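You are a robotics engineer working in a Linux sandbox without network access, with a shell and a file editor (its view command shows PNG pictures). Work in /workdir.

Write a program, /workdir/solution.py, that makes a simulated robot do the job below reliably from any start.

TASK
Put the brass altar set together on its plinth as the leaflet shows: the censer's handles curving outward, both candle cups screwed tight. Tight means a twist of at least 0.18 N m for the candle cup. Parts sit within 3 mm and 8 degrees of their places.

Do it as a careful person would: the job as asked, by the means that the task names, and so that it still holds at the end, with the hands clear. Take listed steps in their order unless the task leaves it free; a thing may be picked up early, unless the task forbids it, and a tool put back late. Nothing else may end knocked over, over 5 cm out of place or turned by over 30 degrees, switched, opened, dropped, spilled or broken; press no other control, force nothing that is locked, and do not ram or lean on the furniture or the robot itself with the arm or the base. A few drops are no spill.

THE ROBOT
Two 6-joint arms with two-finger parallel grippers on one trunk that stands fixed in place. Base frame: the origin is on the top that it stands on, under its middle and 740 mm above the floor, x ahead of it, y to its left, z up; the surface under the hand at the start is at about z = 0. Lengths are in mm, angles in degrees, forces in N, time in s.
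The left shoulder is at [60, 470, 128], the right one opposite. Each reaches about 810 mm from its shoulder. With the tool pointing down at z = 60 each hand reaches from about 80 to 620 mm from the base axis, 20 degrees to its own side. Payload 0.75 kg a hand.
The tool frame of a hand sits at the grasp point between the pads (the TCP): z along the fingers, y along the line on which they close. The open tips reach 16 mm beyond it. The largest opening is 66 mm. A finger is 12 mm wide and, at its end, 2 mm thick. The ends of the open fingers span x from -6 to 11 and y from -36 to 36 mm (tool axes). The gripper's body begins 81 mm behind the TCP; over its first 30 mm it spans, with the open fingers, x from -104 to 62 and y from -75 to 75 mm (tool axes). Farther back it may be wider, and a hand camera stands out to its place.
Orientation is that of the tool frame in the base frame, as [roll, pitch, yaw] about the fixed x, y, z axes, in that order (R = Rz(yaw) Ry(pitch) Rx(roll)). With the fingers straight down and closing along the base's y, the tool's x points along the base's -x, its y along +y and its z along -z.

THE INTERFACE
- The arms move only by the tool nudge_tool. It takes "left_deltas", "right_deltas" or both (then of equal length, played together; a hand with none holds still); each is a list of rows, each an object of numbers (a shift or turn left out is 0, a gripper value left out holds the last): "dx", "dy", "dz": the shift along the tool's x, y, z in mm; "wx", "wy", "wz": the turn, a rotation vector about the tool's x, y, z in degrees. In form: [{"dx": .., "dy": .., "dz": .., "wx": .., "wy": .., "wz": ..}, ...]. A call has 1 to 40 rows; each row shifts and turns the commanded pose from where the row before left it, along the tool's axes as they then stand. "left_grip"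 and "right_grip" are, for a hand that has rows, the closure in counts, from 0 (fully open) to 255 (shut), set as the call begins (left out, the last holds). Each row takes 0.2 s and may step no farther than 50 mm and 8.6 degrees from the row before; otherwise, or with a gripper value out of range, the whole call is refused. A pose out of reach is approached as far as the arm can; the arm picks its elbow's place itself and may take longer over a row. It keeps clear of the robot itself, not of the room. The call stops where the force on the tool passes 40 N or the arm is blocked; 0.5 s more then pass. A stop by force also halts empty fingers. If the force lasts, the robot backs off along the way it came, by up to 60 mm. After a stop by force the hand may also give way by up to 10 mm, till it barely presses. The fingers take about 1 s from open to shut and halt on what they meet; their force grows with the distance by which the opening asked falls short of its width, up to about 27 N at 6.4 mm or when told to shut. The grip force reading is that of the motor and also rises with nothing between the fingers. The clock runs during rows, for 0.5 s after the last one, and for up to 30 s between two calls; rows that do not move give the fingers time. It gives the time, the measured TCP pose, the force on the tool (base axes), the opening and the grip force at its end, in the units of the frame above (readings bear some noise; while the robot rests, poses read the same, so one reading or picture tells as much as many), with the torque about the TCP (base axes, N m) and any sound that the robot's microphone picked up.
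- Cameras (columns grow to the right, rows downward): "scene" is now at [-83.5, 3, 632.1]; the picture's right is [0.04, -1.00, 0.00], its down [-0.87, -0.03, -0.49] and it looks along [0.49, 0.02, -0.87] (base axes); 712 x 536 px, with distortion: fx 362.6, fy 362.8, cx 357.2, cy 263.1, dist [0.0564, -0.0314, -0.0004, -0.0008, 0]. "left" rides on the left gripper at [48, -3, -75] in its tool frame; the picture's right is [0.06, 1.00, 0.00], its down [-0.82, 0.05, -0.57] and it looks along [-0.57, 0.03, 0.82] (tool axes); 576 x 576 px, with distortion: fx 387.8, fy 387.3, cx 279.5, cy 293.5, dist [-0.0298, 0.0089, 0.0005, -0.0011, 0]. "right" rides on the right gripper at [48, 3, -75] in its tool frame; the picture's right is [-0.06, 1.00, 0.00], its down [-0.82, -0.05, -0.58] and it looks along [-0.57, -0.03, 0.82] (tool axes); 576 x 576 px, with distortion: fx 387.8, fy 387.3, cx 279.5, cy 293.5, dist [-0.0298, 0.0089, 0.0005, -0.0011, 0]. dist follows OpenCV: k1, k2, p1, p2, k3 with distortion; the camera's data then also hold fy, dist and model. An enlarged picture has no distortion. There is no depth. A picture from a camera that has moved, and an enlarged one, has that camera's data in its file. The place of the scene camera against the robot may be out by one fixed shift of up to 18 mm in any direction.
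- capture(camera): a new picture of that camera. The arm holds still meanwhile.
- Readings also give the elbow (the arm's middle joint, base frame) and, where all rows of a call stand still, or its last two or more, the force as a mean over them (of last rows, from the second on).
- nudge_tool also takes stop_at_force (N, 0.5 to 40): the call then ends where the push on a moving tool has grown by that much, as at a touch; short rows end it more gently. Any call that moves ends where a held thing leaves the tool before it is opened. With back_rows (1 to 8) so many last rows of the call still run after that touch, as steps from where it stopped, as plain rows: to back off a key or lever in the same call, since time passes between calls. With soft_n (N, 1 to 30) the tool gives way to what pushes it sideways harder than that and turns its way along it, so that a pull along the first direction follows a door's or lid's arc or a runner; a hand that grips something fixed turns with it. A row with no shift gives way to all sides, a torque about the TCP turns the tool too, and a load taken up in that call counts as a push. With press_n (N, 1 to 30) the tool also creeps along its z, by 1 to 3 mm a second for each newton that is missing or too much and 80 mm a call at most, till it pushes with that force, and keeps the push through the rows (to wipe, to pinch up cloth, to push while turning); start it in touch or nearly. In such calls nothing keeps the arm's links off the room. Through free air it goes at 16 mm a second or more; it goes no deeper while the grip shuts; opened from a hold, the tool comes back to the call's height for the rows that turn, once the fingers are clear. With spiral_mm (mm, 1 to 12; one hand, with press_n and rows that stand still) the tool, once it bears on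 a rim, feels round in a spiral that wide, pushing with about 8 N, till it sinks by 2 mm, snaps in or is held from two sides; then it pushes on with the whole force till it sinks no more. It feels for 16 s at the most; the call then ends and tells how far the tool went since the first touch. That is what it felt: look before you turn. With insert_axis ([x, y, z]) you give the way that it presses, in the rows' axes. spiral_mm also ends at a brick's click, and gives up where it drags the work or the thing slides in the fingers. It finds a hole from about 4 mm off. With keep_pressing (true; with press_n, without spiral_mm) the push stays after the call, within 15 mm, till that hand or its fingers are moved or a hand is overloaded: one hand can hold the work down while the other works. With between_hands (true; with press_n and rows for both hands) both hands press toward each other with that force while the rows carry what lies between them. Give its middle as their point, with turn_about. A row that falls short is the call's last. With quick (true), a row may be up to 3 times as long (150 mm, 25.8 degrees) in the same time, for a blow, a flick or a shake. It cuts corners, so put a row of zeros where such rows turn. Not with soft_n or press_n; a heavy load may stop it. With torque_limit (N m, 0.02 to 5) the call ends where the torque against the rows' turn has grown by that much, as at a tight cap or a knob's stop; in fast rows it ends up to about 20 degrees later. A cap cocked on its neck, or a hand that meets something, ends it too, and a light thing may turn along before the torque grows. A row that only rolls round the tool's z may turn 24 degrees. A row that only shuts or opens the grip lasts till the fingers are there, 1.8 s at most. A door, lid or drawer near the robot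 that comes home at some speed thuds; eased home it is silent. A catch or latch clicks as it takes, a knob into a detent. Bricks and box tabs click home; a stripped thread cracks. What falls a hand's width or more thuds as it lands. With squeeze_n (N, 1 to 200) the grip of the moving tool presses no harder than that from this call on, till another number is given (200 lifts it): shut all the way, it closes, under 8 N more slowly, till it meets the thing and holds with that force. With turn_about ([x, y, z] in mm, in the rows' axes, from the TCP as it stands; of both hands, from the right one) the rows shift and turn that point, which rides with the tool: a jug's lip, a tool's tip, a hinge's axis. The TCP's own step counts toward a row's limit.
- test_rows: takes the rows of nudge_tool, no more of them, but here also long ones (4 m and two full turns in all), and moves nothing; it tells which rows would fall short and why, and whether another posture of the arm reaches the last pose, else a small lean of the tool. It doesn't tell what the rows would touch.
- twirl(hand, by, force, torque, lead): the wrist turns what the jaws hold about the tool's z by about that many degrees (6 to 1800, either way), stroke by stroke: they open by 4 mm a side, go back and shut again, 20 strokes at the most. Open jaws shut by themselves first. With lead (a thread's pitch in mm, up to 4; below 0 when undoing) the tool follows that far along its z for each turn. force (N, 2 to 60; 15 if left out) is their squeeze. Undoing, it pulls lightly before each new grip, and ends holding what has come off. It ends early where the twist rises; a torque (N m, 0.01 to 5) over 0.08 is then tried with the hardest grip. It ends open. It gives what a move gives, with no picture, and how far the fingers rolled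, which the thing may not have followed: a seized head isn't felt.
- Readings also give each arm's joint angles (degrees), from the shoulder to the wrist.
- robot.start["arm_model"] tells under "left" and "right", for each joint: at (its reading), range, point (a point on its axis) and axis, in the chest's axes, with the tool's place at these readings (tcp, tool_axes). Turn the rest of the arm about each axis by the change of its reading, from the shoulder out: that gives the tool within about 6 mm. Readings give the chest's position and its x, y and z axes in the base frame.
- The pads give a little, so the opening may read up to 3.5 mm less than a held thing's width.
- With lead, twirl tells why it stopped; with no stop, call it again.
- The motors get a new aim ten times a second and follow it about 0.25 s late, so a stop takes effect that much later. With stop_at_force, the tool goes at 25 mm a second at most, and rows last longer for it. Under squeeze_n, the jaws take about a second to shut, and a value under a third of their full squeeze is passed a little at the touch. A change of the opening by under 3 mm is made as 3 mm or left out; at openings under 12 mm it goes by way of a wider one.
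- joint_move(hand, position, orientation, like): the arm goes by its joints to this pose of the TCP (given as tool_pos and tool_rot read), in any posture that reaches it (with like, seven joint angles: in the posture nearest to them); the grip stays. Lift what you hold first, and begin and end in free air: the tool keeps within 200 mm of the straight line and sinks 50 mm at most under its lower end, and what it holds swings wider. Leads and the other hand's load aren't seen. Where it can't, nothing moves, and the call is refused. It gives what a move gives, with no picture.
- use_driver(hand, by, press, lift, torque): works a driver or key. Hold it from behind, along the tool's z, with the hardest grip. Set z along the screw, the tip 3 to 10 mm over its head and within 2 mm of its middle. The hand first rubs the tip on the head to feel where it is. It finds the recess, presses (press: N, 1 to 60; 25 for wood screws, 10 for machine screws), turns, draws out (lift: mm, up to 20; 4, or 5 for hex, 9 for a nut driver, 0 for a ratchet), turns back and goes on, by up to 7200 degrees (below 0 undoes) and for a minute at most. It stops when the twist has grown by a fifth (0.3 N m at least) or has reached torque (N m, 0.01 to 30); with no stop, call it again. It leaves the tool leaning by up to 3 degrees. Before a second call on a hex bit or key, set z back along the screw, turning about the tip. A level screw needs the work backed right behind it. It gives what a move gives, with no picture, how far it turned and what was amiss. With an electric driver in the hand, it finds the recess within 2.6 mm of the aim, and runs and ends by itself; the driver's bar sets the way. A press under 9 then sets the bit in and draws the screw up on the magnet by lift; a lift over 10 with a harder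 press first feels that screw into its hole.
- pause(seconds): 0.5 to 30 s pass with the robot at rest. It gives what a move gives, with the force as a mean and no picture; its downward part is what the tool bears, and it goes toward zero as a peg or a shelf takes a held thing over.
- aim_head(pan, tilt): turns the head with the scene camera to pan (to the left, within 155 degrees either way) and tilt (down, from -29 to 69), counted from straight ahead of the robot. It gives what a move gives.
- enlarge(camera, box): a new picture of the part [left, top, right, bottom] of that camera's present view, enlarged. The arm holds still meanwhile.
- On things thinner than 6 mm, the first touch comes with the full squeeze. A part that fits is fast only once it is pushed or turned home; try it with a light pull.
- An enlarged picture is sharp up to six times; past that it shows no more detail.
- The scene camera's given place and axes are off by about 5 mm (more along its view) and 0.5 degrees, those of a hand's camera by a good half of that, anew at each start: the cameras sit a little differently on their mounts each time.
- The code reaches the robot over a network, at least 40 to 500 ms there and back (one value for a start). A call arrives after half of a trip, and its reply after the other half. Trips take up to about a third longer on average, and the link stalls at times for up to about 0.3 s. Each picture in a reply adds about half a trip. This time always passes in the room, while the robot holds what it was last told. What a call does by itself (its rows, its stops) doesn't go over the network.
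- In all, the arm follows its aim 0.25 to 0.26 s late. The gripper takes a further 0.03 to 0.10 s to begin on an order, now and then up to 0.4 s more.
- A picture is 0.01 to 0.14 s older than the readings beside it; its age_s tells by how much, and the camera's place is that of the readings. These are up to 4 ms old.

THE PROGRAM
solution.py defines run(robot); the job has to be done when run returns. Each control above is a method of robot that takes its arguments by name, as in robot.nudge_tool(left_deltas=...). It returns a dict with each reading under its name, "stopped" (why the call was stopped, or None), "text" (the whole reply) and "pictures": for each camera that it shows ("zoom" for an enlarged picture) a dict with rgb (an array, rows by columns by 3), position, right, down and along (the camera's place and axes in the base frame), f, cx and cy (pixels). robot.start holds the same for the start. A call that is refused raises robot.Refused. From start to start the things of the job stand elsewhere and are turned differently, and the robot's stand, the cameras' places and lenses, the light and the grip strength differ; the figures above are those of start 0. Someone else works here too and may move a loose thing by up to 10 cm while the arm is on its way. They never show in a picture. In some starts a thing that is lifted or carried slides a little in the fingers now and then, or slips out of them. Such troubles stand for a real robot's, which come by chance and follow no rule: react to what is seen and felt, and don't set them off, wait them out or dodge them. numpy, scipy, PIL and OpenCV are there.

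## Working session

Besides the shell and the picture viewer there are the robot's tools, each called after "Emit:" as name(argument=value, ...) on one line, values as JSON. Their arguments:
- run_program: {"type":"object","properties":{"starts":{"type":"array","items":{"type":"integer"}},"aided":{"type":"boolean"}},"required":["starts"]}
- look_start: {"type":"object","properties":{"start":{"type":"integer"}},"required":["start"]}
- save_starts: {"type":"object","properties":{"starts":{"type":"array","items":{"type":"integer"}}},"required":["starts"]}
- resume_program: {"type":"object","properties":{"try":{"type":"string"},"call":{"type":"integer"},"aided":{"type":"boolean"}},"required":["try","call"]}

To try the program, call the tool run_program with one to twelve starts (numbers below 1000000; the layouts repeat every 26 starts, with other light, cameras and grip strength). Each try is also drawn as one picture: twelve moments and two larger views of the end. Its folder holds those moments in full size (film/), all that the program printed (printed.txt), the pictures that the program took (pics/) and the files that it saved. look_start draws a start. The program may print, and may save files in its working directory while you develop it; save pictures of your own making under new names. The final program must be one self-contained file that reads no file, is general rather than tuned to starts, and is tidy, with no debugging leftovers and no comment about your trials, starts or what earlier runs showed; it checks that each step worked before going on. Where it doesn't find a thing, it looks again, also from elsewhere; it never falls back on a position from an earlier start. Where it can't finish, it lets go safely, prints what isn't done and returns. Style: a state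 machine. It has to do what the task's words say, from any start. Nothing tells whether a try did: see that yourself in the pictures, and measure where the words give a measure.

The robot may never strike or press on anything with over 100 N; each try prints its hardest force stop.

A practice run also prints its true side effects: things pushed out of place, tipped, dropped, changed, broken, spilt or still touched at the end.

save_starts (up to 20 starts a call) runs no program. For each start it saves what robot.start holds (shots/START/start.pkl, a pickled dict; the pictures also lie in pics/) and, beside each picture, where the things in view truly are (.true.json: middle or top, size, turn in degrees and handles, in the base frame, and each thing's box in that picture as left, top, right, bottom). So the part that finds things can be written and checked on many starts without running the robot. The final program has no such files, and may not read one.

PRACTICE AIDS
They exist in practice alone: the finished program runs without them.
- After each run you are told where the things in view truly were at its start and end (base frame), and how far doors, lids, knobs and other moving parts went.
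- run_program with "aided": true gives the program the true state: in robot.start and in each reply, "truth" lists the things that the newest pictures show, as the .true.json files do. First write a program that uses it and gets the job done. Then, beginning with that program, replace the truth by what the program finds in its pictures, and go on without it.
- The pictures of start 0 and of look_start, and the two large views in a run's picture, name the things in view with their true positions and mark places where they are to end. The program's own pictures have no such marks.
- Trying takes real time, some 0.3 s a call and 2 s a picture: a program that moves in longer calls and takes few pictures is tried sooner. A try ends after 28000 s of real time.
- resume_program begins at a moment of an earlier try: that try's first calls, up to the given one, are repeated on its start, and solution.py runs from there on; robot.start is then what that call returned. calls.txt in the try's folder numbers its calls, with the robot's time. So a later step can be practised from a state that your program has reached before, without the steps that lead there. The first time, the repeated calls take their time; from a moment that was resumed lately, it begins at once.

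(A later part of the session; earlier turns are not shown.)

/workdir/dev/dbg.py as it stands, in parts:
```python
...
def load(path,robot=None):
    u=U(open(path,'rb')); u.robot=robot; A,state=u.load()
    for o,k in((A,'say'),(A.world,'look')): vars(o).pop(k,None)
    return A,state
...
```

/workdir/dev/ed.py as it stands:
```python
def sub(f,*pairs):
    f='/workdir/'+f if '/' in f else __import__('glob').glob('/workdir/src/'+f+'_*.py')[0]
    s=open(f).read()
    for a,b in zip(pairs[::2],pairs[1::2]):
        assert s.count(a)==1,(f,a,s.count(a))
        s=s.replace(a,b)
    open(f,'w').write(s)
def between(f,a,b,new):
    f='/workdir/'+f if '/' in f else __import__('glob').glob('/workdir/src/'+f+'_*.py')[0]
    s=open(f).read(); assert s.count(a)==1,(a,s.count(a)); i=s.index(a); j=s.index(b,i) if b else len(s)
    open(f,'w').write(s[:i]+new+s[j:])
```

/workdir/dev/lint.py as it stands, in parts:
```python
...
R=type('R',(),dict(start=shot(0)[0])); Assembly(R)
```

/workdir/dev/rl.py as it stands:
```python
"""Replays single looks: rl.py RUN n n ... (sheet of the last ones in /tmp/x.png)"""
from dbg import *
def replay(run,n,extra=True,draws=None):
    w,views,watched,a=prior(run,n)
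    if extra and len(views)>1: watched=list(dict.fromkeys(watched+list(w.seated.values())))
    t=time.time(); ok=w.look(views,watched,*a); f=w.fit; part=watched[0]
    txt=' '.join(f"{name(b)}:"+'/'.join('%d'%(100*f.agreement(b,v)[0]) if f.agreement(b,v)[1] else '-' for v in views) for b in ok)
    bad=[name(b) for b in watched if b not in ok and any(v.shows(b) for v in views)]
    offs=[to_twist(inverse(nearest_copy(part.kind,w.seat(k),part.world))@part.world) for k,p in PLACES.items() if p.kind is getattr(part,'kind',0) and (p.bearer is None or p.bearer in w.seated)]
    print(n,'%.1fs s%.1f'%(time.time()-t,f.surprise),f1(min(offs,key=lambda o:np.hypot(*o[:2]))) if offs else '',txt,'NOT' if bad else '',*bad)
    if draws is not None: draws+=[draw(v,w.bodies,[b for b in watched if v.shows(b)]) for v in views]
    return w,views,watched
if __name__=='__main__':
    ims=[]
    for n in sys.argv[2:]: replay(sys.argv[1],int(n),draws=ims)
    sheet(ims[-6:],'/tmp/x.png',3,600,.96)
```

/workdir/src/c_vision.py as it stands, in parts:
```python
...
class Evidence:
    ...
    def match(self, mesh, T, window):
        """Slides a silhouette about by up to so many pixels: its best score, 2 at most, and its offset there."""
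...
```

Emit:
resume_program(try="015_start0", call=558, aided=true)

```text
start 0: the program ran to its end; ended at 1172 s after 91 calls; force stops 0; side effects: brass cup1 is still touched; picture: runs/016_start0/film.png
truly, at the start (base frame, mm): altar plinth middle [420.0, 100.0, 15.0], turned -90.0 degrees; censer stand middle [151.0, 304.0, 19.0], turned 72.0 degrees; censer bowl middle [212.0, 77.0, 36.0], turned 46.0 degrees; censer lid middle [416.0, 400.0, 31.0], turned -174.0 degrees; censer handle middle [522.0, -101.0, 6.0], turned 143.0 degrees; candlestick foot middle [538.0, 372.0, 55.0], turned -16.0 degrees; candlestick stem middle [325.0, 80.0, 28.0], turned 75.0 degrees; drip dish middle [69.0, 273.0, 8.0], turned -179.0 degrees; censer handle middle [112.0, -69.0, 6.0], turned 169.0 degrees; candlestick foot middle [265.0, -203.0, 55.0], turned 44.0 degrees; candlestick stem middle [273.0, -77.0, 28.0], turned 18.0 degrees; drip dish middle [257.0, -318.0, 8.0], turned -73.0 degrees; candle cup middle [340.0, 326.0, 13.0], turned -150.0 degrees; candle cup middle [389.0, -239.0, 13.0], turned -123.0 degrees; handle block middle [465.0, -180.0, 12.0], turned -90.0 degrees; altar set leaflet middle [659.0, 61.0, 133.0], turned -90.0 degrees
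truly, at the end (base frame, mm): altar plinth middle [420.0, 100.0, 15.0], turned -90.0 degrees; censer stand middle [420.0, 100.0, 43.0], turned 90.0 degrees; censer bowl middle [420.0, 100.0, 86.0], turned -90.0 degrees; censer lid middle [421.0, 99.0, 146.0], turned 90.0 degrees; censer handle middle [420.0, 29.0, 122.0], turned -90.0 degrees; candlestick foot middle [416.0, 244.0, 83.0], turned -90.0 degrees; candlestick stem middle [415.0, 245.0, 91.0], turned -127.0 degrees; drip dish middle [413.0, 251.0, 126.0], turned 0.0 degrees; censer handle middle [421.0, 170.0, 122.0], turned 90.0 degrees; candlestick foot middle [420.0, -35.0, 79.0], turned 0.0 degrees; candlestick stem middle [420.0, -35.0, 86.0], turned 23.0 degrees; drip dish middle [420.0, -35.0, 122.0], turned 77.0 degrees; candle cup middle [413.0, 254.0, 144.0], turned -168.0 degrees; candle cup middle [389.0, -239.0, 13.0], turned -123.0 degrees; altar set leaflet middle [659.0, 61.0, 133.0], turned -90.0 degrees; handle block middle [465.0, -180.0, 12.0], turned -90.0 degrees
0, 15.0)]
20 j6 12.9 tz -0.07 F [13.6 -8.5 2.5] op 26.1 [(78.0, 141.0), (-90.0, 15.0)]
35 j6 28.0 tz -0.04 F [13.9 -9.0 2.1] op 26.1 [(63.0, 142.0), (-90.0, 15.0)]
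50 j6 42.6 tz -0.08 F [12.8 -8.0 2.9] op 26.1 [(48.0, 142.0), (-90.0, 15.0)]
65 j6 58.0 tz -0.07 F [10.2 -7.3 0.5] op 26.1 [(33.0, 142.0), (-90.0, 15.0)]
80 j6 72.7 tz -0.02 F [9.7 -5.5 -0.4] op 26.1 [(18.0, 141.0), (-90.0, 15.0)]
95 j6 87.6 tz -0.05 F [13.0 -7.5 0.8] op 26.1 [(4.0, 141.0), (-90.0, 15.0)]
110 j6 102.8 tz -0.01 F [7.7 -6.4 -0.3] op 26.1 [(-12.0, 141.0), (-90.0, 15.0)]
125 j6 118.1 tz -0.06 F [13.1 -9.1 3.6] op 26.1 [(-27.0, 141.0), (-90.0, 15.0)]
140 j6 132.9 tz -0.07 F [9.5 -7.7 -0.3] op 26.1 [(-41.0, 141.0), (-90.0, 15.0)]
140 j6 133.2 tz 0.01 F [6.0 -6.3 -1.5] op 42.1 [(-41.0, 140.0), (-90.0, 15.0)]
-115 j6 -121.3 tz -0.08 F [-8.8 7.4 -0.9] op 25.0 [(-56.0, 141.0), (-90.0, 15.0)]
-100 j6 -106.3 tz -0.10 F [-7.5 7.9 0.1] op 25.0 [(-71.0, 140.0), (-90.0, 15.0)]
-85 j6 -91.6 tz -0.06 F [-7.3 6.1 0.1] op 25.0 [(-86.0, 141.0), (-90.0, 15.0)]
-70 j6 -76.3 tz -0.09 F [-8.7 6.3 0.4] op 25.0 [(-102.0, 141.0), (-90.0, 15.0)]
-55 j6 -61.3 tz -0.02 F [-8.9 7.7 -0.2] op 25.0 [(-117.0, 141.0), (-90.0, 15.0)]
-40 j6 -46.4 tz -0.03 F [-7.2 5.2 0.4] op 25.0 [(-132.0, 141.0), (-90.0, 15.0)]
-25 j6 -31.9 tz -0.15 F [-9.7 6.4 -0.4] op 25.0 [(-147.0, 141.0), (-90.0, 15.0)]
-10 j6 -17.4 tz -0.25 F [-4.8 3.0 -0.3] op 25.0 [(-161.0, 141.0), (-90.0, 15.0)]
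5 j6 -2.7 tz -0.35 F [3.5 -3.2 6.8] op 25.4 [(-169.0, 141.0), (-90.0, 15.0)]
20 j6 12.7 tz -0.09 F [13.3 -9.7 3.7] op 21.8 [(-169.0, 143.0), (-90.0, 15.0)]
Traceback (most recent call last):
  File "solution.py", line 25, in hook
    turn(a,-3); rep(); high+=abs(np.array(arm.reply['left_torque'])@arm.pose[:3,2])>.2
    ~~~~^^^^^^
  File "solution.py", line 10, in turn
    arm.follow(arm.solve(np.array([at(x,dz) for x in np.linspace(a0[0],a,n+1)[1:]])),**k); a0[0]=a
    ~~~~~~~~~~^^^^^^^^^^^^^^^^^^^^^^^^^^^^^^^^^^^^^^^^^^^^^^^^^^^^^^^^^^^^^^^^^^^^^^^^^^^
  File "/workdir/src/d_arm.py", line 173, in follow
    self.call("nudge_tool", **{self.side + "_deltas": rows[first:first + 40]}, **options)
    ~~~~~~~~~^^^^^^^^^^^^^^^^^^^^^^^^^^^^^^^^^^^^^^^^^^^^^^^^^^^^^^^^^^^^^^^^^^^^^^^^^^^^
  File "/workdir/src/d_arm.py", line 143, in call
    raise Trouble(f"the {self.side} arm was stopped: {self.reply['stopped']}")
d_arm.Trouble: the left arm was stopped: stopped in row 3 (left hand): the held thing left the tool; the commanded pose is now the measured one
```

```bash
cd /workdir; head -24 runs/016_start0/trace.txt | cut -c1-120; python - <<'E'
import pickle
L=pickle.load(open('/workdir/runs/016_start0/log.pkl','rb'))
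import re
for n,k,r in L[-8:]:
    if n!='capture': print(' | '.join(p for p in r['text'].split('\n') if not re.match('right|chest|head|left_(elbow|mean)|truth',p))[:420])
E
```

```text
[-34.1 13.6 84.5 0.5 78.8 -6.6]
-130 j6 -136.4 tz 0.02 F [7.1 -4.1 0.2] op 26.1 [(-136.0, 144.0), (-90.0, 15.0)]  
140 j6 133.3 tz -0.02 F [12.6 -9.5 1.1] op 26.1 [(-47.0, 144.0), (-90.0, 15.0)]  
-130 j6 -136.3 tz -0.02 F [3.4 -1.6 0.0] op 25.1 [(-45.0, 144.0), (-90.0, 15.0)]  
140 j6 132.9 tz -0.03 F [10.0 -8.2 -0.1] op 25.0 [(46.0, 143.0), (-90.0, 15.0)]  
-130 j6 -136.4 tz -0.03 F [9.2 -5.9 -0.7] op 26.3 [(46.0, 143.0), (-90.0, 15.0)]  
140 j6 133.1 tz -0.02 F [6.5 -4.3 -0.5] op 26.1 [(137.0, 142.0), (-90.0, 15.0)]  
-130 j6 -136.2 tz -0.01 F [4.2 -2.5 -0.2] op 25.1 [(137.0, 142.0), (-90.0, 15.0)]  
140 j6 133.1 tz -0.08 F [3.2 -3.4 -0.4] op 25.0 [(-133.0, 141.0), (-90.0, 15.0)]  
[586 1094s 136r] release 
-130 j6 -136.3 tz -0.01 F [9.7 -5.4 -0.2] op 26.3 [(-133.0, 142.0), (-90.0, 15.0)]  
-115 j6 -121.3 tz -0.09 F [-5.8 5.1 0.4] op 26.1 [(-148.0, 141.0), (-90.0, 15.0)]  
-100 j6 -106.3 tz -0.07 F [-9.2 7.1 -1.4] op 26.1 [(-163.0, 141.0), (-90.0, 15.0)]  
-85 j6 -91.3 tz -0.08 F [-9.4 7.3 0.2] op 26.1 [(-178.0, 141.0), (-90.0, 15.0)]  
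-70 j6 -76.5 tz -0.10 F [-7.0 5.5 0.6] op 26.1 [(167.0, 141.0), (-90.0, 15.0)]  
-55 j6 -61.7 tz -0.06 F [-4.2 4.4 2.3] op 26.1 [(152.0, 141.0), (-90.0, 15.0)]  
-40 j6 -46.6 tz -0.09 F [-1.7 3.6 2.9] op 26.1 [(137.0, 141.0), (-90.0, 15.0)]  
-25 j6 -31.5 tz -0.04 F [-2.3 1.9 1.9] op 26.1 [(122.0, 141.0), (-90.0, 15.0)]  
-10 j6 -17.0 tz -0.05 F [0.8 0.7 2.5] op 26.1 [(108.0, 141.0), (-90.0, 15.0)]  
5 j6 -2.2 tz -0.06 F [-6.9 4.4 -0.1] op 26.1 [(93.0, 141.0), (-90.0, 15.0)]  
20 j6 12.9 tz -0.07 F [13.6 -8.5 2.5] op 26.1 [(78.0, 141.0), (-90.0, 15.0)]  
35 j6 28.0 tz -0.04 F [13.9 -9.0 2.1] op 26.1 [(63.0, 142.0), (-90.0, 15.0)]  
50 j6 42.6 tz -0.08 F [12.8 -8.0 2.9] op 26.1 [(48.0, 142.0), (-90.0, 15.0)]  
65 j6 58.0 tz -0.07 F [10.2 -7.3 0.5] op 26.1 [(33.0, 142.0), (-90.0, 15.0)]  
clock: 1165.7 | left_tool_pos: [422.4, 228.9, 162.0] | left_tool_rot: [-179.5, 3.9, 163.3] | left_force: [-4.8, 3.0, -0.3] | left_torque: [0.12, 0.03, 0.25] | left_opening: 25.0 | left_grasp_force: 26.7 | left_joint angles: [33.9, 13.0, 0.0, 85.8, -0.7, 77.4, 17.3] | left joints allow a turn about the tool's z of: [190.0, -150.0]
clock: 1168.0 | left_tool_pos: [422.3, 227.0, 162.0] | left_tool_rot: [179.8, 4.2, 148.6] | left_force: [3.5, -3.2, 6.8] | left_torque: [0.13, 0.33, 0.35] | left_opening: 25.4 | left_grasp_force: 27.1 | left_joint angles: [34.0, 13.0, 0.0, 85.8, -0.4, 77.1, 2.7] | left joints allow a turn about the tool's z of: [170.0, -170.0]
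clock: 1170.2 | left_tool_pos: [420.2, 227.1, 163.3] | left_tool_rot: [178.5, 4.0, 132.9] | left_force: [13.3, -9.7, 3.7] | left_torque: [0.21, 0.14, 0.09] | left_opening: 21.8 | left_grasp_force: 27.3 | left_joint angles: [34.3, 12.6, 0.0, 86.2, -0.6, 77.1, -12.7] | left joints allow a turn about the tool's z of: [160.0, -180.0]
clock: 1172.3 | left_tool_pos: [419.6, 226.7, 162.6] | left_tool_rot: [177.9, 3.7, 121.4] | left_force: [1.3, -0.6, 0.6] | left_torque: [0.16, 0.23, 0.02] | left_opening: 0.0 | left_grasp_force: 20.7 | left_joint angles: [34.3, 12.5, 0.0, 86.3, -0.4, 77.0, -24.2] | left joints allow a turn about the tool's z of: [150.0, -200.0] | stopped in row 3 (left hand): the held thing left the tool; the commanded pose is now th
```

```bash
cd /workdir; python - <<'E'
import pickle,numpy as np
from scipy.spatial.transform import Rotation as R
for run in('016_start0','014_start0'):
    L=pickle.load(open(f'/workdir/runs/{run}/log.pkl','rb'))
    for side in('left','right'):
        out=[]; last=None
        for n,k,r in L:
            if n=='nudge_tool' and side+'_deltas' in k:
                z=R.from_euler('xyz',r[side+'_tool_rot'],degrees=True).as_matrix()[:,2]; j=r[side+'_joint angles'][-1]
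                if last is not None and abs(j-last)>2 and r[side+'_grasp_force']<5: out.append(np.sign(j-last)*(np.array(r[side+'_torque'])@z))
                last=j
        if out: print(run,side,len(out),'mean %.3f sd %.3f'%(np.mean(out),np.std(out)),np.round(out[:12],2))
E
```

```text
016_start0 left 5 mean 0.020 sd 0.008 [0.03 0.01 0.02 0.01 0.02]
014_start0 left 19 mean 0.027 sd 0.025 [ 0.02  0.03  0.05  0.04  0.03  0.04  0.    0.02 -0.03  0.05  0.02  0.07]
014_start0 right 14 mean -0.026 sd 0.033 [-0.06 -0.06 -0.01 -0.05 -0.06 -0.03 -0.01 -0.05 -0.01 -0.04 -0.03 -0.03]
```

```bash
cd /workdir; ls; wc -l src/*.py
```

```text
dev
old
pics
runs
shots
solution.py
src
start0
  199 src/a_geometry.py
  191 src/b_shapes.py
  465 src/c_vision.py
  215 src/d_arm.py
  219 src/e_world.py
  254 src/f_planner.py
  255 src/g_machine.py
 1798 total
```

```bash
cd /workdir; cat src/a_*.py src/b_*.py
```

```text
import copy
import itertools
from collections import namedtuple
from functools import cached_property, partial

import cv2
import numpy as np
from scipy.spatial import KDTree
from scipy.spatial.transform import Rotation


# ---------------------------------------------------------------- poses (mm, degrees)

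UP = np.array([0.0, 0.0, 1.0])


def rot(vector):
    """The rotation matrix of a rotation vector."""
    return cv2.Rodrigues(np.radians(np.asarray(vector, float)))[0]


def rotvec(R):
    return np.degrees(Rotation.from_matrix(R).as_rotvec())


def spin(axis, angle):
    """The pose, or poses, turned by the angle about x, y or z."""
    angle = np.radians(angle)
    T = np.zeros(np.shape(angle) + (4, 4))
    i = "xyz".index(axis)
    j, k = (i + 1) % 3, (i + 2) % 3
    T[..., i, i] = T[..., 3, 3] = 1
    T[..., j, j] = T[..., k, k] = np.cos(angle)
    T[..., k, j] = np.sin(angle)
    T[..., j, k] = -T[..., k, j]
    return T


def pose(R=np.eye(3), p=(0, 0, 0)):
    T = np.zeros(np.broadcast_shapes(np.shape(R)[:-2], np.shape(p)[:-1]) + (4, 4))
    T[..., :3, :3], T[..., :3, 3], T[..., 3, 3] = R, p, 1
    return T


def shift(x=0.0, y=0.0, z=0.0):
    return pose(p=np.stack(np.broadcast_arrays(x, y, z), axis=-1))


def inverse(T):
    R = np.swapaxes(T[..., :3, :3], -1, -2)
    return pose(R, -(R @ T[..., :3, 3:])[..., 0])


def apply(T, points):
    return np.asarray(points) @ T[:3, :3].T + T[:3, 3]


def from_twist(twist):
    return pose(rot(twist[3:]), twist[:3])


def to_twist(T):
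    return np.concatenate([T[..., :3, 3], rotvec(T[..., :3, :3])], axis=-1)


def blend(A, B, f):
    """The pose at fraction f of the straight way from A to B."""
    turn = rotvec(A[:3, :3].T @ B[:3, :3])
    return pose(A[:3, :3] @ rot(turn * f), A[:3, 3] + (B[:3, 3] - A[:3, 3]) * f)


def gap(A, B):
    """The distance and the angle between poses."""
    cosine = (np.sum(A[..., :3, :3] * B[..., :3, :3], axis=(-1, -2)) - 1) / 2
    return np.linalg.norm(A[..., :3, 3] - B[..., :3, 3], axis=-1), np.degrees(np.arccos(np.clip(cosine, -1, 1)))


def unit(v):
    v = np.asarray(v, float)
    return v / np.maximum(np.linalg.norm(v, axis=-1, keepdims=True), 1e-12)


def angle_between(a, b):
    return np.degrees(np.arccos(np.clip(np.sum(unit(a) * unit(b), axis=-1), -1, 1)))


def swing(a, b):
    """The smallest rotation that turns direction a into direction b."""
    return rot(unit(np.cross(a, b)) * angle_between(a, b))


def heading(v):
    return np.degrees(np.arctan2(v[..., 1], v[..., 0]))


def about(point, R):
    """The motion that turns by R about a point."""
    return pose(R, point - R @ point)


def orthonormal(R):
    U, _, Vt = np.linalg.svd(R)
    return U @ Vt


# ---------------------------------------------------------------- meshes

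def skin(rings):
    """A closed solid through rings of equally many points, anticlockwise seen from above."""
    rings = np.asarray(rings, float)
    count, n = rings.shape[:2]
    faces = []
    for k in range(count - 1):
        for i in range(n):
            a, b = k * n + i, k * n + (i + 1) % n
            faces += [(a, b, b + n), (a, b + n, a + n)]
    last = (count - 1) * n
    for i in range(1, n - 1):
        faces += [(0, i + 1, i), (last, last + i, last + i + 1)]
    return rings.reshape(-1, 3), np.array(faces)


def stack(sections):
    """A solid through rectangles given as (z, x from, x to, y from, y to)."""
    return skin([[(x1, y1, z), (x0, y1, z), (x0, y0, z), (x1, y0, z)] for z, x0, x1, y0, y1 in sections])


def loft(sections, x=0.0):
    """A solid through rectangles given as (length, width, z), centred at x."""
    return stack([(z, x - a / 2, x + a / 2, -b / 2, b / 2) for a, b, z in sections])


def slab(length, width, height, radius):
    """A box with rounded edges."""
    arc = np.radians(np.linspace(0, 90, 5))
    around = np.concatenate([arc + k * np.pi / 2 for k in range(4)])
    corners = np.repeat([(1, 1), (-1, 1), (-1, -1), (1, -1)], len(arc), axis=0) * (np.array([length, width]) / 2 - radius)
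    lower = [(radius * max(np.sin(a), 0.05), radius * (1 - np.cos(a))) for a in arc]
    profile = lower + [(r, height - z) for r, z in lower[::-1]]
    return skin([np.c_[corners + r * np.c_[np.cos(around), np.sin(around)], np.full(len(around), z)] for r, z in profile])


def lathe(profile, segments=24):
    """A turned solid whose profile is given as (radius, z)."""
    t = np.arange(segments) * 2 * np.pi / segments
    return skin([np.c_[r * np.cos(t), r * np.sin(t), np.full(segments, z)] for r, z in profile])


def tube(profile, segments=24):
    """A turned solid with a bore: its profile is a closed loop."""
    vertices, faces = lathe(profile + profile[:1], segments)
    count = len(profile) * segments
    return vertices[:count], faces[:2 * count] % count


def bent_bar(sides, thickness):
    """A flat bar in the xz plane through pairs of (outer, inner) points."""
    h = thickness / 2
    return skin([[(a[0], h, a[1]), (b[0], h, b[1]), (b[0], -h, b[1]), (a[0], -h, a[1])] for a, b in sides])


class Mesh:
    """Solids of one material, with what is needed to draw them and to keep clear of them."""

    def __init__(self, material, *solids, spacing=3.0):
        self.material, self.spacing = material, spacing
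        offsets = np.cumsum([0] + [len(v) for v, _ in solids])
        self.vertices = np.vstack([v for v, _ in solids])
        self.faces = np.vstack([f + o for (_, f), o in zip(solids, offsets)])
        a, b, c = self.vertices[self.faces.T]
        self.normals = unit(np.cross(b - a, c - a))
        owners = {}
        for k, face in enumerate(self.faces.tolist()):
            for i, j in zip(face, face[1:] + face[:1]):
                owners.setdefault((min(i, j), max(i, j)), []).append(k)
        edges, sides = np.array(list(owners)), np.array(list(owners.values()))
        bend = np.sum(self.normals[sides[:, 0]] * self.normals[sides[:, 1]], axis=1)
        keep = bend < 0.9999
        self.edges, self.sides, self.creased = edges[keep], sides[keep], bend[keep] < 0.88
        self.low, self.high = self.vertices.min(0), self.vertices.max(0)
        self.middle = (self.low + self.high) / 2
        self.radius = np.linalg.norm(self.vertices - self.middle, axis=1).max()

    @cached_property
    def cloud(self):
        """Points that cover the surface about a spacing apart."""
        points = []
        for corners in self.vertices[self.faces]:
            lengths = np.linalg.norm(corners - np.roll(corners, 1, axis=0), axis=1)
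            a, b, tip = np.roll(corners, 1 - lengths.argmin(), axis=0)
            u, v = (np.linspace(0, 1, int(1.5 * n / self.spacing) + 2) for n in (lengths.min(), lengths.max()))
            base = a + (b - a) * u[:, None]
            points.append((base + (tip - base) * v[:, None, None]).reshape(-1, 3))
        points = np.vstack(points)
        return points[np.unique(np.floor(points / self.spacing), axis=0, return_index=True)[1]]

    @cached_property
    def sparse(self):
        return self.cloud[::1 + len(self.cloud) // 400]
from a_geometry import *


# ---------------------------------------------------------------- the gripper

FULL_OPENING = 66.0
FINGERTIP = 16.0
PINCH = np.array([2.5, 0.0, 10.0])
# Sections of a finger, with y counted from its pad, and the boxes of the hand, as (z, x, x, y, y).
FINGER_SECTIONS = np.array([(-72, -19, 19, 6, 26), (-52, -27, 28, 5.5, 26), (-32, -19.7, 17.3, 4.9, 23.2),
                            (-5, -9.8, 12.05, 2.1, 11), (FINGERTIP, -2.1, 7.9, 0, 1.5)])
HAND_BOXES = np.array([[(z, x0, x1, -y, y) for z in span] for span, x0, x1, y in [
    ((-105, -72), -20, 20, 75), ((-135, -80), -42, 32, 35), ((-95, -68), 36, 63, 16),
    ((-143, -91), -119, -40, 26), ((-200, -135), -36, 36, 36)]], float)
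BOTH_FINGERS = FINGER_SECTIONS, FINGER_SECTIONS[:, [0, 1, 2, 4, 3]] * (1, 1, 1, -1, -1)
FINGER_ROOTS = [Mesh("black", stack(sections[:3]), spacing=5) for sections in BOTH_FINGERS]
FINGER_ENDS = [Mesh("black", stack(sections[2:])) for sections in BOTH_FINGERS]
HAND = Mesh("black", *map(stack, HAND_BOXES), spacing=8)


def opening_for(width):
    return min(width + 14, FULL_OPENING)


def finger_distances(points, closed, opened):
    """How far points in tool axes lie from the room that the fingers sweep between two openings."""
    x, y, z = points[..., 0], np.abs(points[..., 1]), points[..., 2]
    x0, x1, y0, y1 = (np.interp(z, FINGER_SECTIONS[:, 0], column) for column in FINGER_SECTIONS.T[1:])
    return box_distances(np.maximum(x0 - x, x - x1), np.maximum(closed / 2 + y0 - y, y - opened / 2 - y1),
                         np.maximum(FINGER_SECTIONS[0, 0] - z, z - FINGERTIP))


def hand_distances(points):
    """How far points in tool axes lie from the gripper's body."""
    x, y, z = points[..., 0], np.abs(points[..., 1]), points[..., 2]
    return np.min([box_distances(np.maximum(x0 - x, x - x1), y - y1, np.maximum(z0 - z, z - z1))
                   for (z0, x0, x1, _, y1), (z1, *_) in HAND_BOXES], axis=0)


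def box_distances(*beyond):
    """The signed distance from a box, given how far a point lies beyond its faces on each axis."""
    return np.sqrt(sum(np.maximum(d, 0) ** 2 for d in beyond)) + np.minimum(np.max(beyond, axis=0), 0)


# ---------------------------------------------------------------- the things on the table

FRAME_PITCH = 135.0
LUG_PITCH = 59.25


def plinth_frame(x, length):
    return loft([(length + 11.3, 63.3, 24), (length + 11.3, 63.3, 30), (length + 4.2, 56.2, 30),
                 (length + 1.2, 53.2, 28.5), (length + 1.2, 53.2, 24.01)], x)


def socket(x, outer, bottom, top, inner, depth):
    return loft([(outer, outer, bottom), (outer, outer, top), (inner + 2.4, inner + 2.4, top),
                 (inner, inner, top - 1.2), (inner, inner, top - depth)], x)


# Where and along which line the fingers close, on what width, at what cost, and how far their tips pass the point.
Pinch = namedtuple("Pinch", "point closing width cost overlap", defaults=(0, 6))
Grasps = namedtuple("Grasps", "poses widths costs")
Handovers = namedtuple("Handovers", "gives takes turns costs")
X_AXIS, Y_AXIS = (1, 0, 0), (0, 1, 0)
UPRIGHT, UPSIDE_DOWN = np.eye(4), spin("y", 180)


class Kind:
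    """A kind of thing: its shape, its symmetry, where it can be pinched and how it can lie."""

    def __init__(self, name, count, mesh, symmetry, pinches=(), steady=(UPRIGHT,), fallen=()):
        self.name, self.count, self.mesh, self.pinches = name, count, mesh, pinches
        self.round = symmetry is None
        self.copies = spin("z", np.linspace(0, 360, symmetry or 24, endpoint=False))
        self.steady, self.fallen = ([self.settled(T) for T in rests] for rests in (steady, fallen))

    def settled(self, T):
        """The thing turned as in T and lying on the table with its middle over the origin."""
        x, y, _ = apply(T, self.mesh.middle)
        return shift(-x, -y, -apply(T, self.mesh.vertices)[:, 2].min()) @ T

    @cached_property
    def grasps(self):
        """The tool poses, in the part's frame, that the open hand can reach and at which only the pads touch it."""
        found = []
        for pinch, side, angle in itertools.product(self.pinches, (1, -1), range(0, 360, 10)):
            y = side * unit(pinch.closing)
            z = rot(y * angle) @ unit(np.cross(y, np.cross(y, UP)))
            T = pose(np.array([np.cross(y, z), y, z]).T, pinch.point) @ shift(-PINCH[0], 0, pinch.overlap - FINGERTIP)
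            points, opened = apply(inverse(T), self.mesh.cloud), opening_for(pinch.width)
            if (finger_distances(points, pinch.width, pinch.width).min() > -0.3 and hand_distances(points).min() > 10
                    and all(finger_distances(points + back * UP, opened, opened).min() > 2.5 for back in (10, 25, 45))):
                found.append((T, pinch.width, pinch.cost))
        return Grasps(*map(np.array, zip(*found)))

    @cached_property
    def handovers(self):
        """Pairs of grasps, the second from above, that two hands can have at once, with the part's turn between."""
        poses, widths, _ = self.grasps
        turns = spin("z", [90, 270]) if self.round else self.copies
        found = []
        for give, take, turn in itertools.product(range(len(poses)), np.flatnonzero(poses[:, 2, 2] < -0.8), turns):
            T = inverse(poses[take]) @ inverse(turn) @ poses[give]
            if abs(T[1, 1]) < 0.1 and T[2, 2] < 0.2 and (give + take) % 2 == 0:
                fingers = np.vstack([mesh.cloud + (0, sign * y / 2, 0) for y in (widths[give], opening_for(widths[give]))
                                     for mesh, sign in zip(FINGER_ENDS + FINGER_ROOTS, (1, -1, 1, -1))])
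                fingers, hand = apply(T, fingers[::3]), apply(T, HAND.cloud[::3])
                room = finger_distances(np.vstack([fingers, hand]), widths[take], opening_for(widths[take])).min()
                if room > 5 and min(hand_distances(hand).min() - 15, hand_distances(fingers).min()) > 15:
                    found.append((give, take, turn, 5 / room))
        return Handovers(*map(np.array, zip(*found))) if found else None


PLINTH = Kind("plinth", 1, Mesh(
    "red wood", slab(370, 110, 24, 5), plinth_frame(-FRAME_PITCH, 52), plinth_frame(0, 72),
    plinth_frame(FRAME_PITCH, 52), spacing=4), 2)

BLOCK = Kind("handle block", 1, Mesh(
    "light wood", slab(110, 50, 10, 1), *(socket(x, 20.4, 10, 24, 9.9, 13) for x in (-28.2, 28.2))), 2)

LEAFLET = Kind("leaflet", 1, Mesh(
    "paper", stack([(0, -210, 210, -96, 96), (265, -210, 210, -76, -72)]), spacing=12), 1)

FOOT = Kind("candlestick foot", 2, Mesh(
    "brass", loft([(52, 52, 0), (52, 52, 16)]), lathe([(24, 16), (21.6, 21), (10.6, 26.8), (9, 33.5)], 32),
    lathe([(2.9, 33.5), (2.9, 107.5), (1.9, 109)], 16)),
    4, [Pinch((0, 0, 48), Y_AXIS, 6), Pinch((0, 0, 48), (1, 1, 0), 6, 0.1)],
    [UPRIGHT], [spin("y", 90), spin("y", 104.6)])

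STAND = Kind("censer stand", 1, Mesh(
    "brass", loft([(72, 52, 0), (72, 52, 15.7), (48.2, 36.3, 26), (48.2, 36.3, 38), (40.2, 28.2, 38), (37.2, 25.2, 36.5),
                   (37.2, 25.2, 26)])),
    2, [Pinch((0, 0, 33), Y_AXIS, 36), Pinch((0, 0, 33), X_AXIS, 48, 0.3), Pinch((0, 0, 8), Y_AXIS, 52, 1)],
    [UPRIGHT], [UPSIDE_DOWN, spin("x", 90), spin("y", 90)])

BOWL = Kind("censer bowl", 1, Mesh(
    "brass", loft([(36, 24, 0), (36, 24, 12), (48, 36, 12), (83, 51.6, 23.5), (94.3, 56.2, 36.3), (94.3, 56.2, 72),
                   (90.2, 52.1, 72), (90.2, 52.1, 36)]),
    *(socket(x, 16.1, 34.4, 54, 9.7, 16) for x in (-LUG_PITCH, LUG_PITCH)),
    *(loft([(5, 12, 34.4), (5, 12, 53.5)], x) for x in (-49.3, 49.3))),
    2, [Pinch((0, 0, 58), Y_AXIS, 56)],
    [UPRIGHT], [UPSIDE_DOWN, spin("x", 90)])

LID = Kind("censer lid", 1, Mesh(
    "brass", loft([(88, 49, 0), (88, 49, 6), (96, 57.8, 6), (96, 57.8, 8.9), (59, 35.6, 23.2), (22, 20.4, 29.1)]),
    lathe([(5.9, 29.1), (5.9, 35.2), (9.4, 39.1), (9.6, 48), (0.9, 60.4)])),
    2, [Pinch((0, 0, 44), rot(UP * a) @ Y_AXIS, 19) for a in (0, 45, 90, 135)],
    [UPRIGHT], [spin("x", 151), spin("y", 133)])

HANDLE = Kind("censer handle", 2, Mesh(
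    "brass", loft([(9, 9, 0), (9, 9, 16)]),
    bent_bar([((5.7, 16), (-5.7, 16)), ((5.9, 46), (-5.7, 49)), ((18.8, 60.1), (10.5, 67)), ((26.1, 60.5), (25.2, 67.9))], 11.6)),
    1, [Pinch((0, 0, 26), X_AXIS, 11.5, overlap=4), Pinch((4, 0, 53), Y_AXIS, 12)],
    [spin("x", 90), spin("x", -90)], [])

STEM = Kind("candlestick stem", 2, Mesh(
    "brass", tube([(4.55, 0), (10.6, 0), (10.25, 4.2), (8, 8), (11.8, 18), (12.8, 28), (11.8, 38), (8, 48),
                   (10.25, 51.8), (10.6, 56), (4.55, 56), (3.5, 55), (3.5, 1)])),
    None, [Pinch((0, 0, 29), Y_AXIS, 25.3)],
    [UPRIGHT], [spin("y", 94)])

DISH = Kind("drip dish", 2, Mesh(
    "brass", tube([(4.5, 0), (9, 0), (9, 5.9), (29, 5.9), (29, 16), (26.4, 16), (26.4, 7.4), (3.5, 7.9), (3.5, 1)], 40)),
    None, [Pinch((0, 0, 11), Y_AXIS, 58)],
    [UPRIGHT], [UPSIDE_DOWN])

CUP = Kind("candle cup", 2, Mesh(
    "brass", lathe([(3.2, 12), (3.2, 1.1), (4.3, 0), (8.8, 0), (8.8, 13), (13.15, 18), (13.15, 36), (10.15, 36), (10.15, 20)])),
    None, [Pinch((0, 0, 26), Y_AXIS, 26.6)],
    [spin("y", 76), UPRIGHT], [UPSIDE_DOWN, spin("y", 90)])

# A place takes one part of a kind. Its seat is given in the frame of the place that bears it
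# (None for the plinth), and the part enters it from above over the given depth.
Place = namedtuple("Place", "kind bearer seat depth")
PLACES = {
    "first foot": Place(FOOT, None, shift(-FRAME_PITCH, 0, 24), 6),
    "second foot": Place(FOOT, None, shift(FRAME_PITCH, 0, 24), 6),
    "stand": Place(STAND, None, shift(z=24), 6),
    "bowl": Place(BOWL, "stand", shift(z=26), 12),
    "lid": Place(LID, "bowl", shift(z=66), 6),
    "first handle": Place(HANDLE, "bowl", shift(-LUG_PITCH, 0, 38) @ spin("z", 180), 16),
    "second handle": Place(HANDLE, "bowl", shift(LUG_PITCH, 0, 38), 16),
    "first stem": Place(STEM, "first foot", shift(z=33.5), 75.5),
    "second stem": Place(STEM, "second foot", shift(z=33.5), 75.5),
    "first dish": Place(DISH, "first foot", shift(z=89.5), 19.5),
    "second dish": Place(DISH, "second foot", shift(z=89.5), 19.5),
    "first cup": Place(CUP, "first foot", shift(z=97.5), 11.5),
    "second cup": Place(CUP, "second foot", shift(z=97.5), 11.5),
}
PARTS = [FOOT, STAND, BOWL, LID, HANDLE, STEM, DISH, CUP]
```

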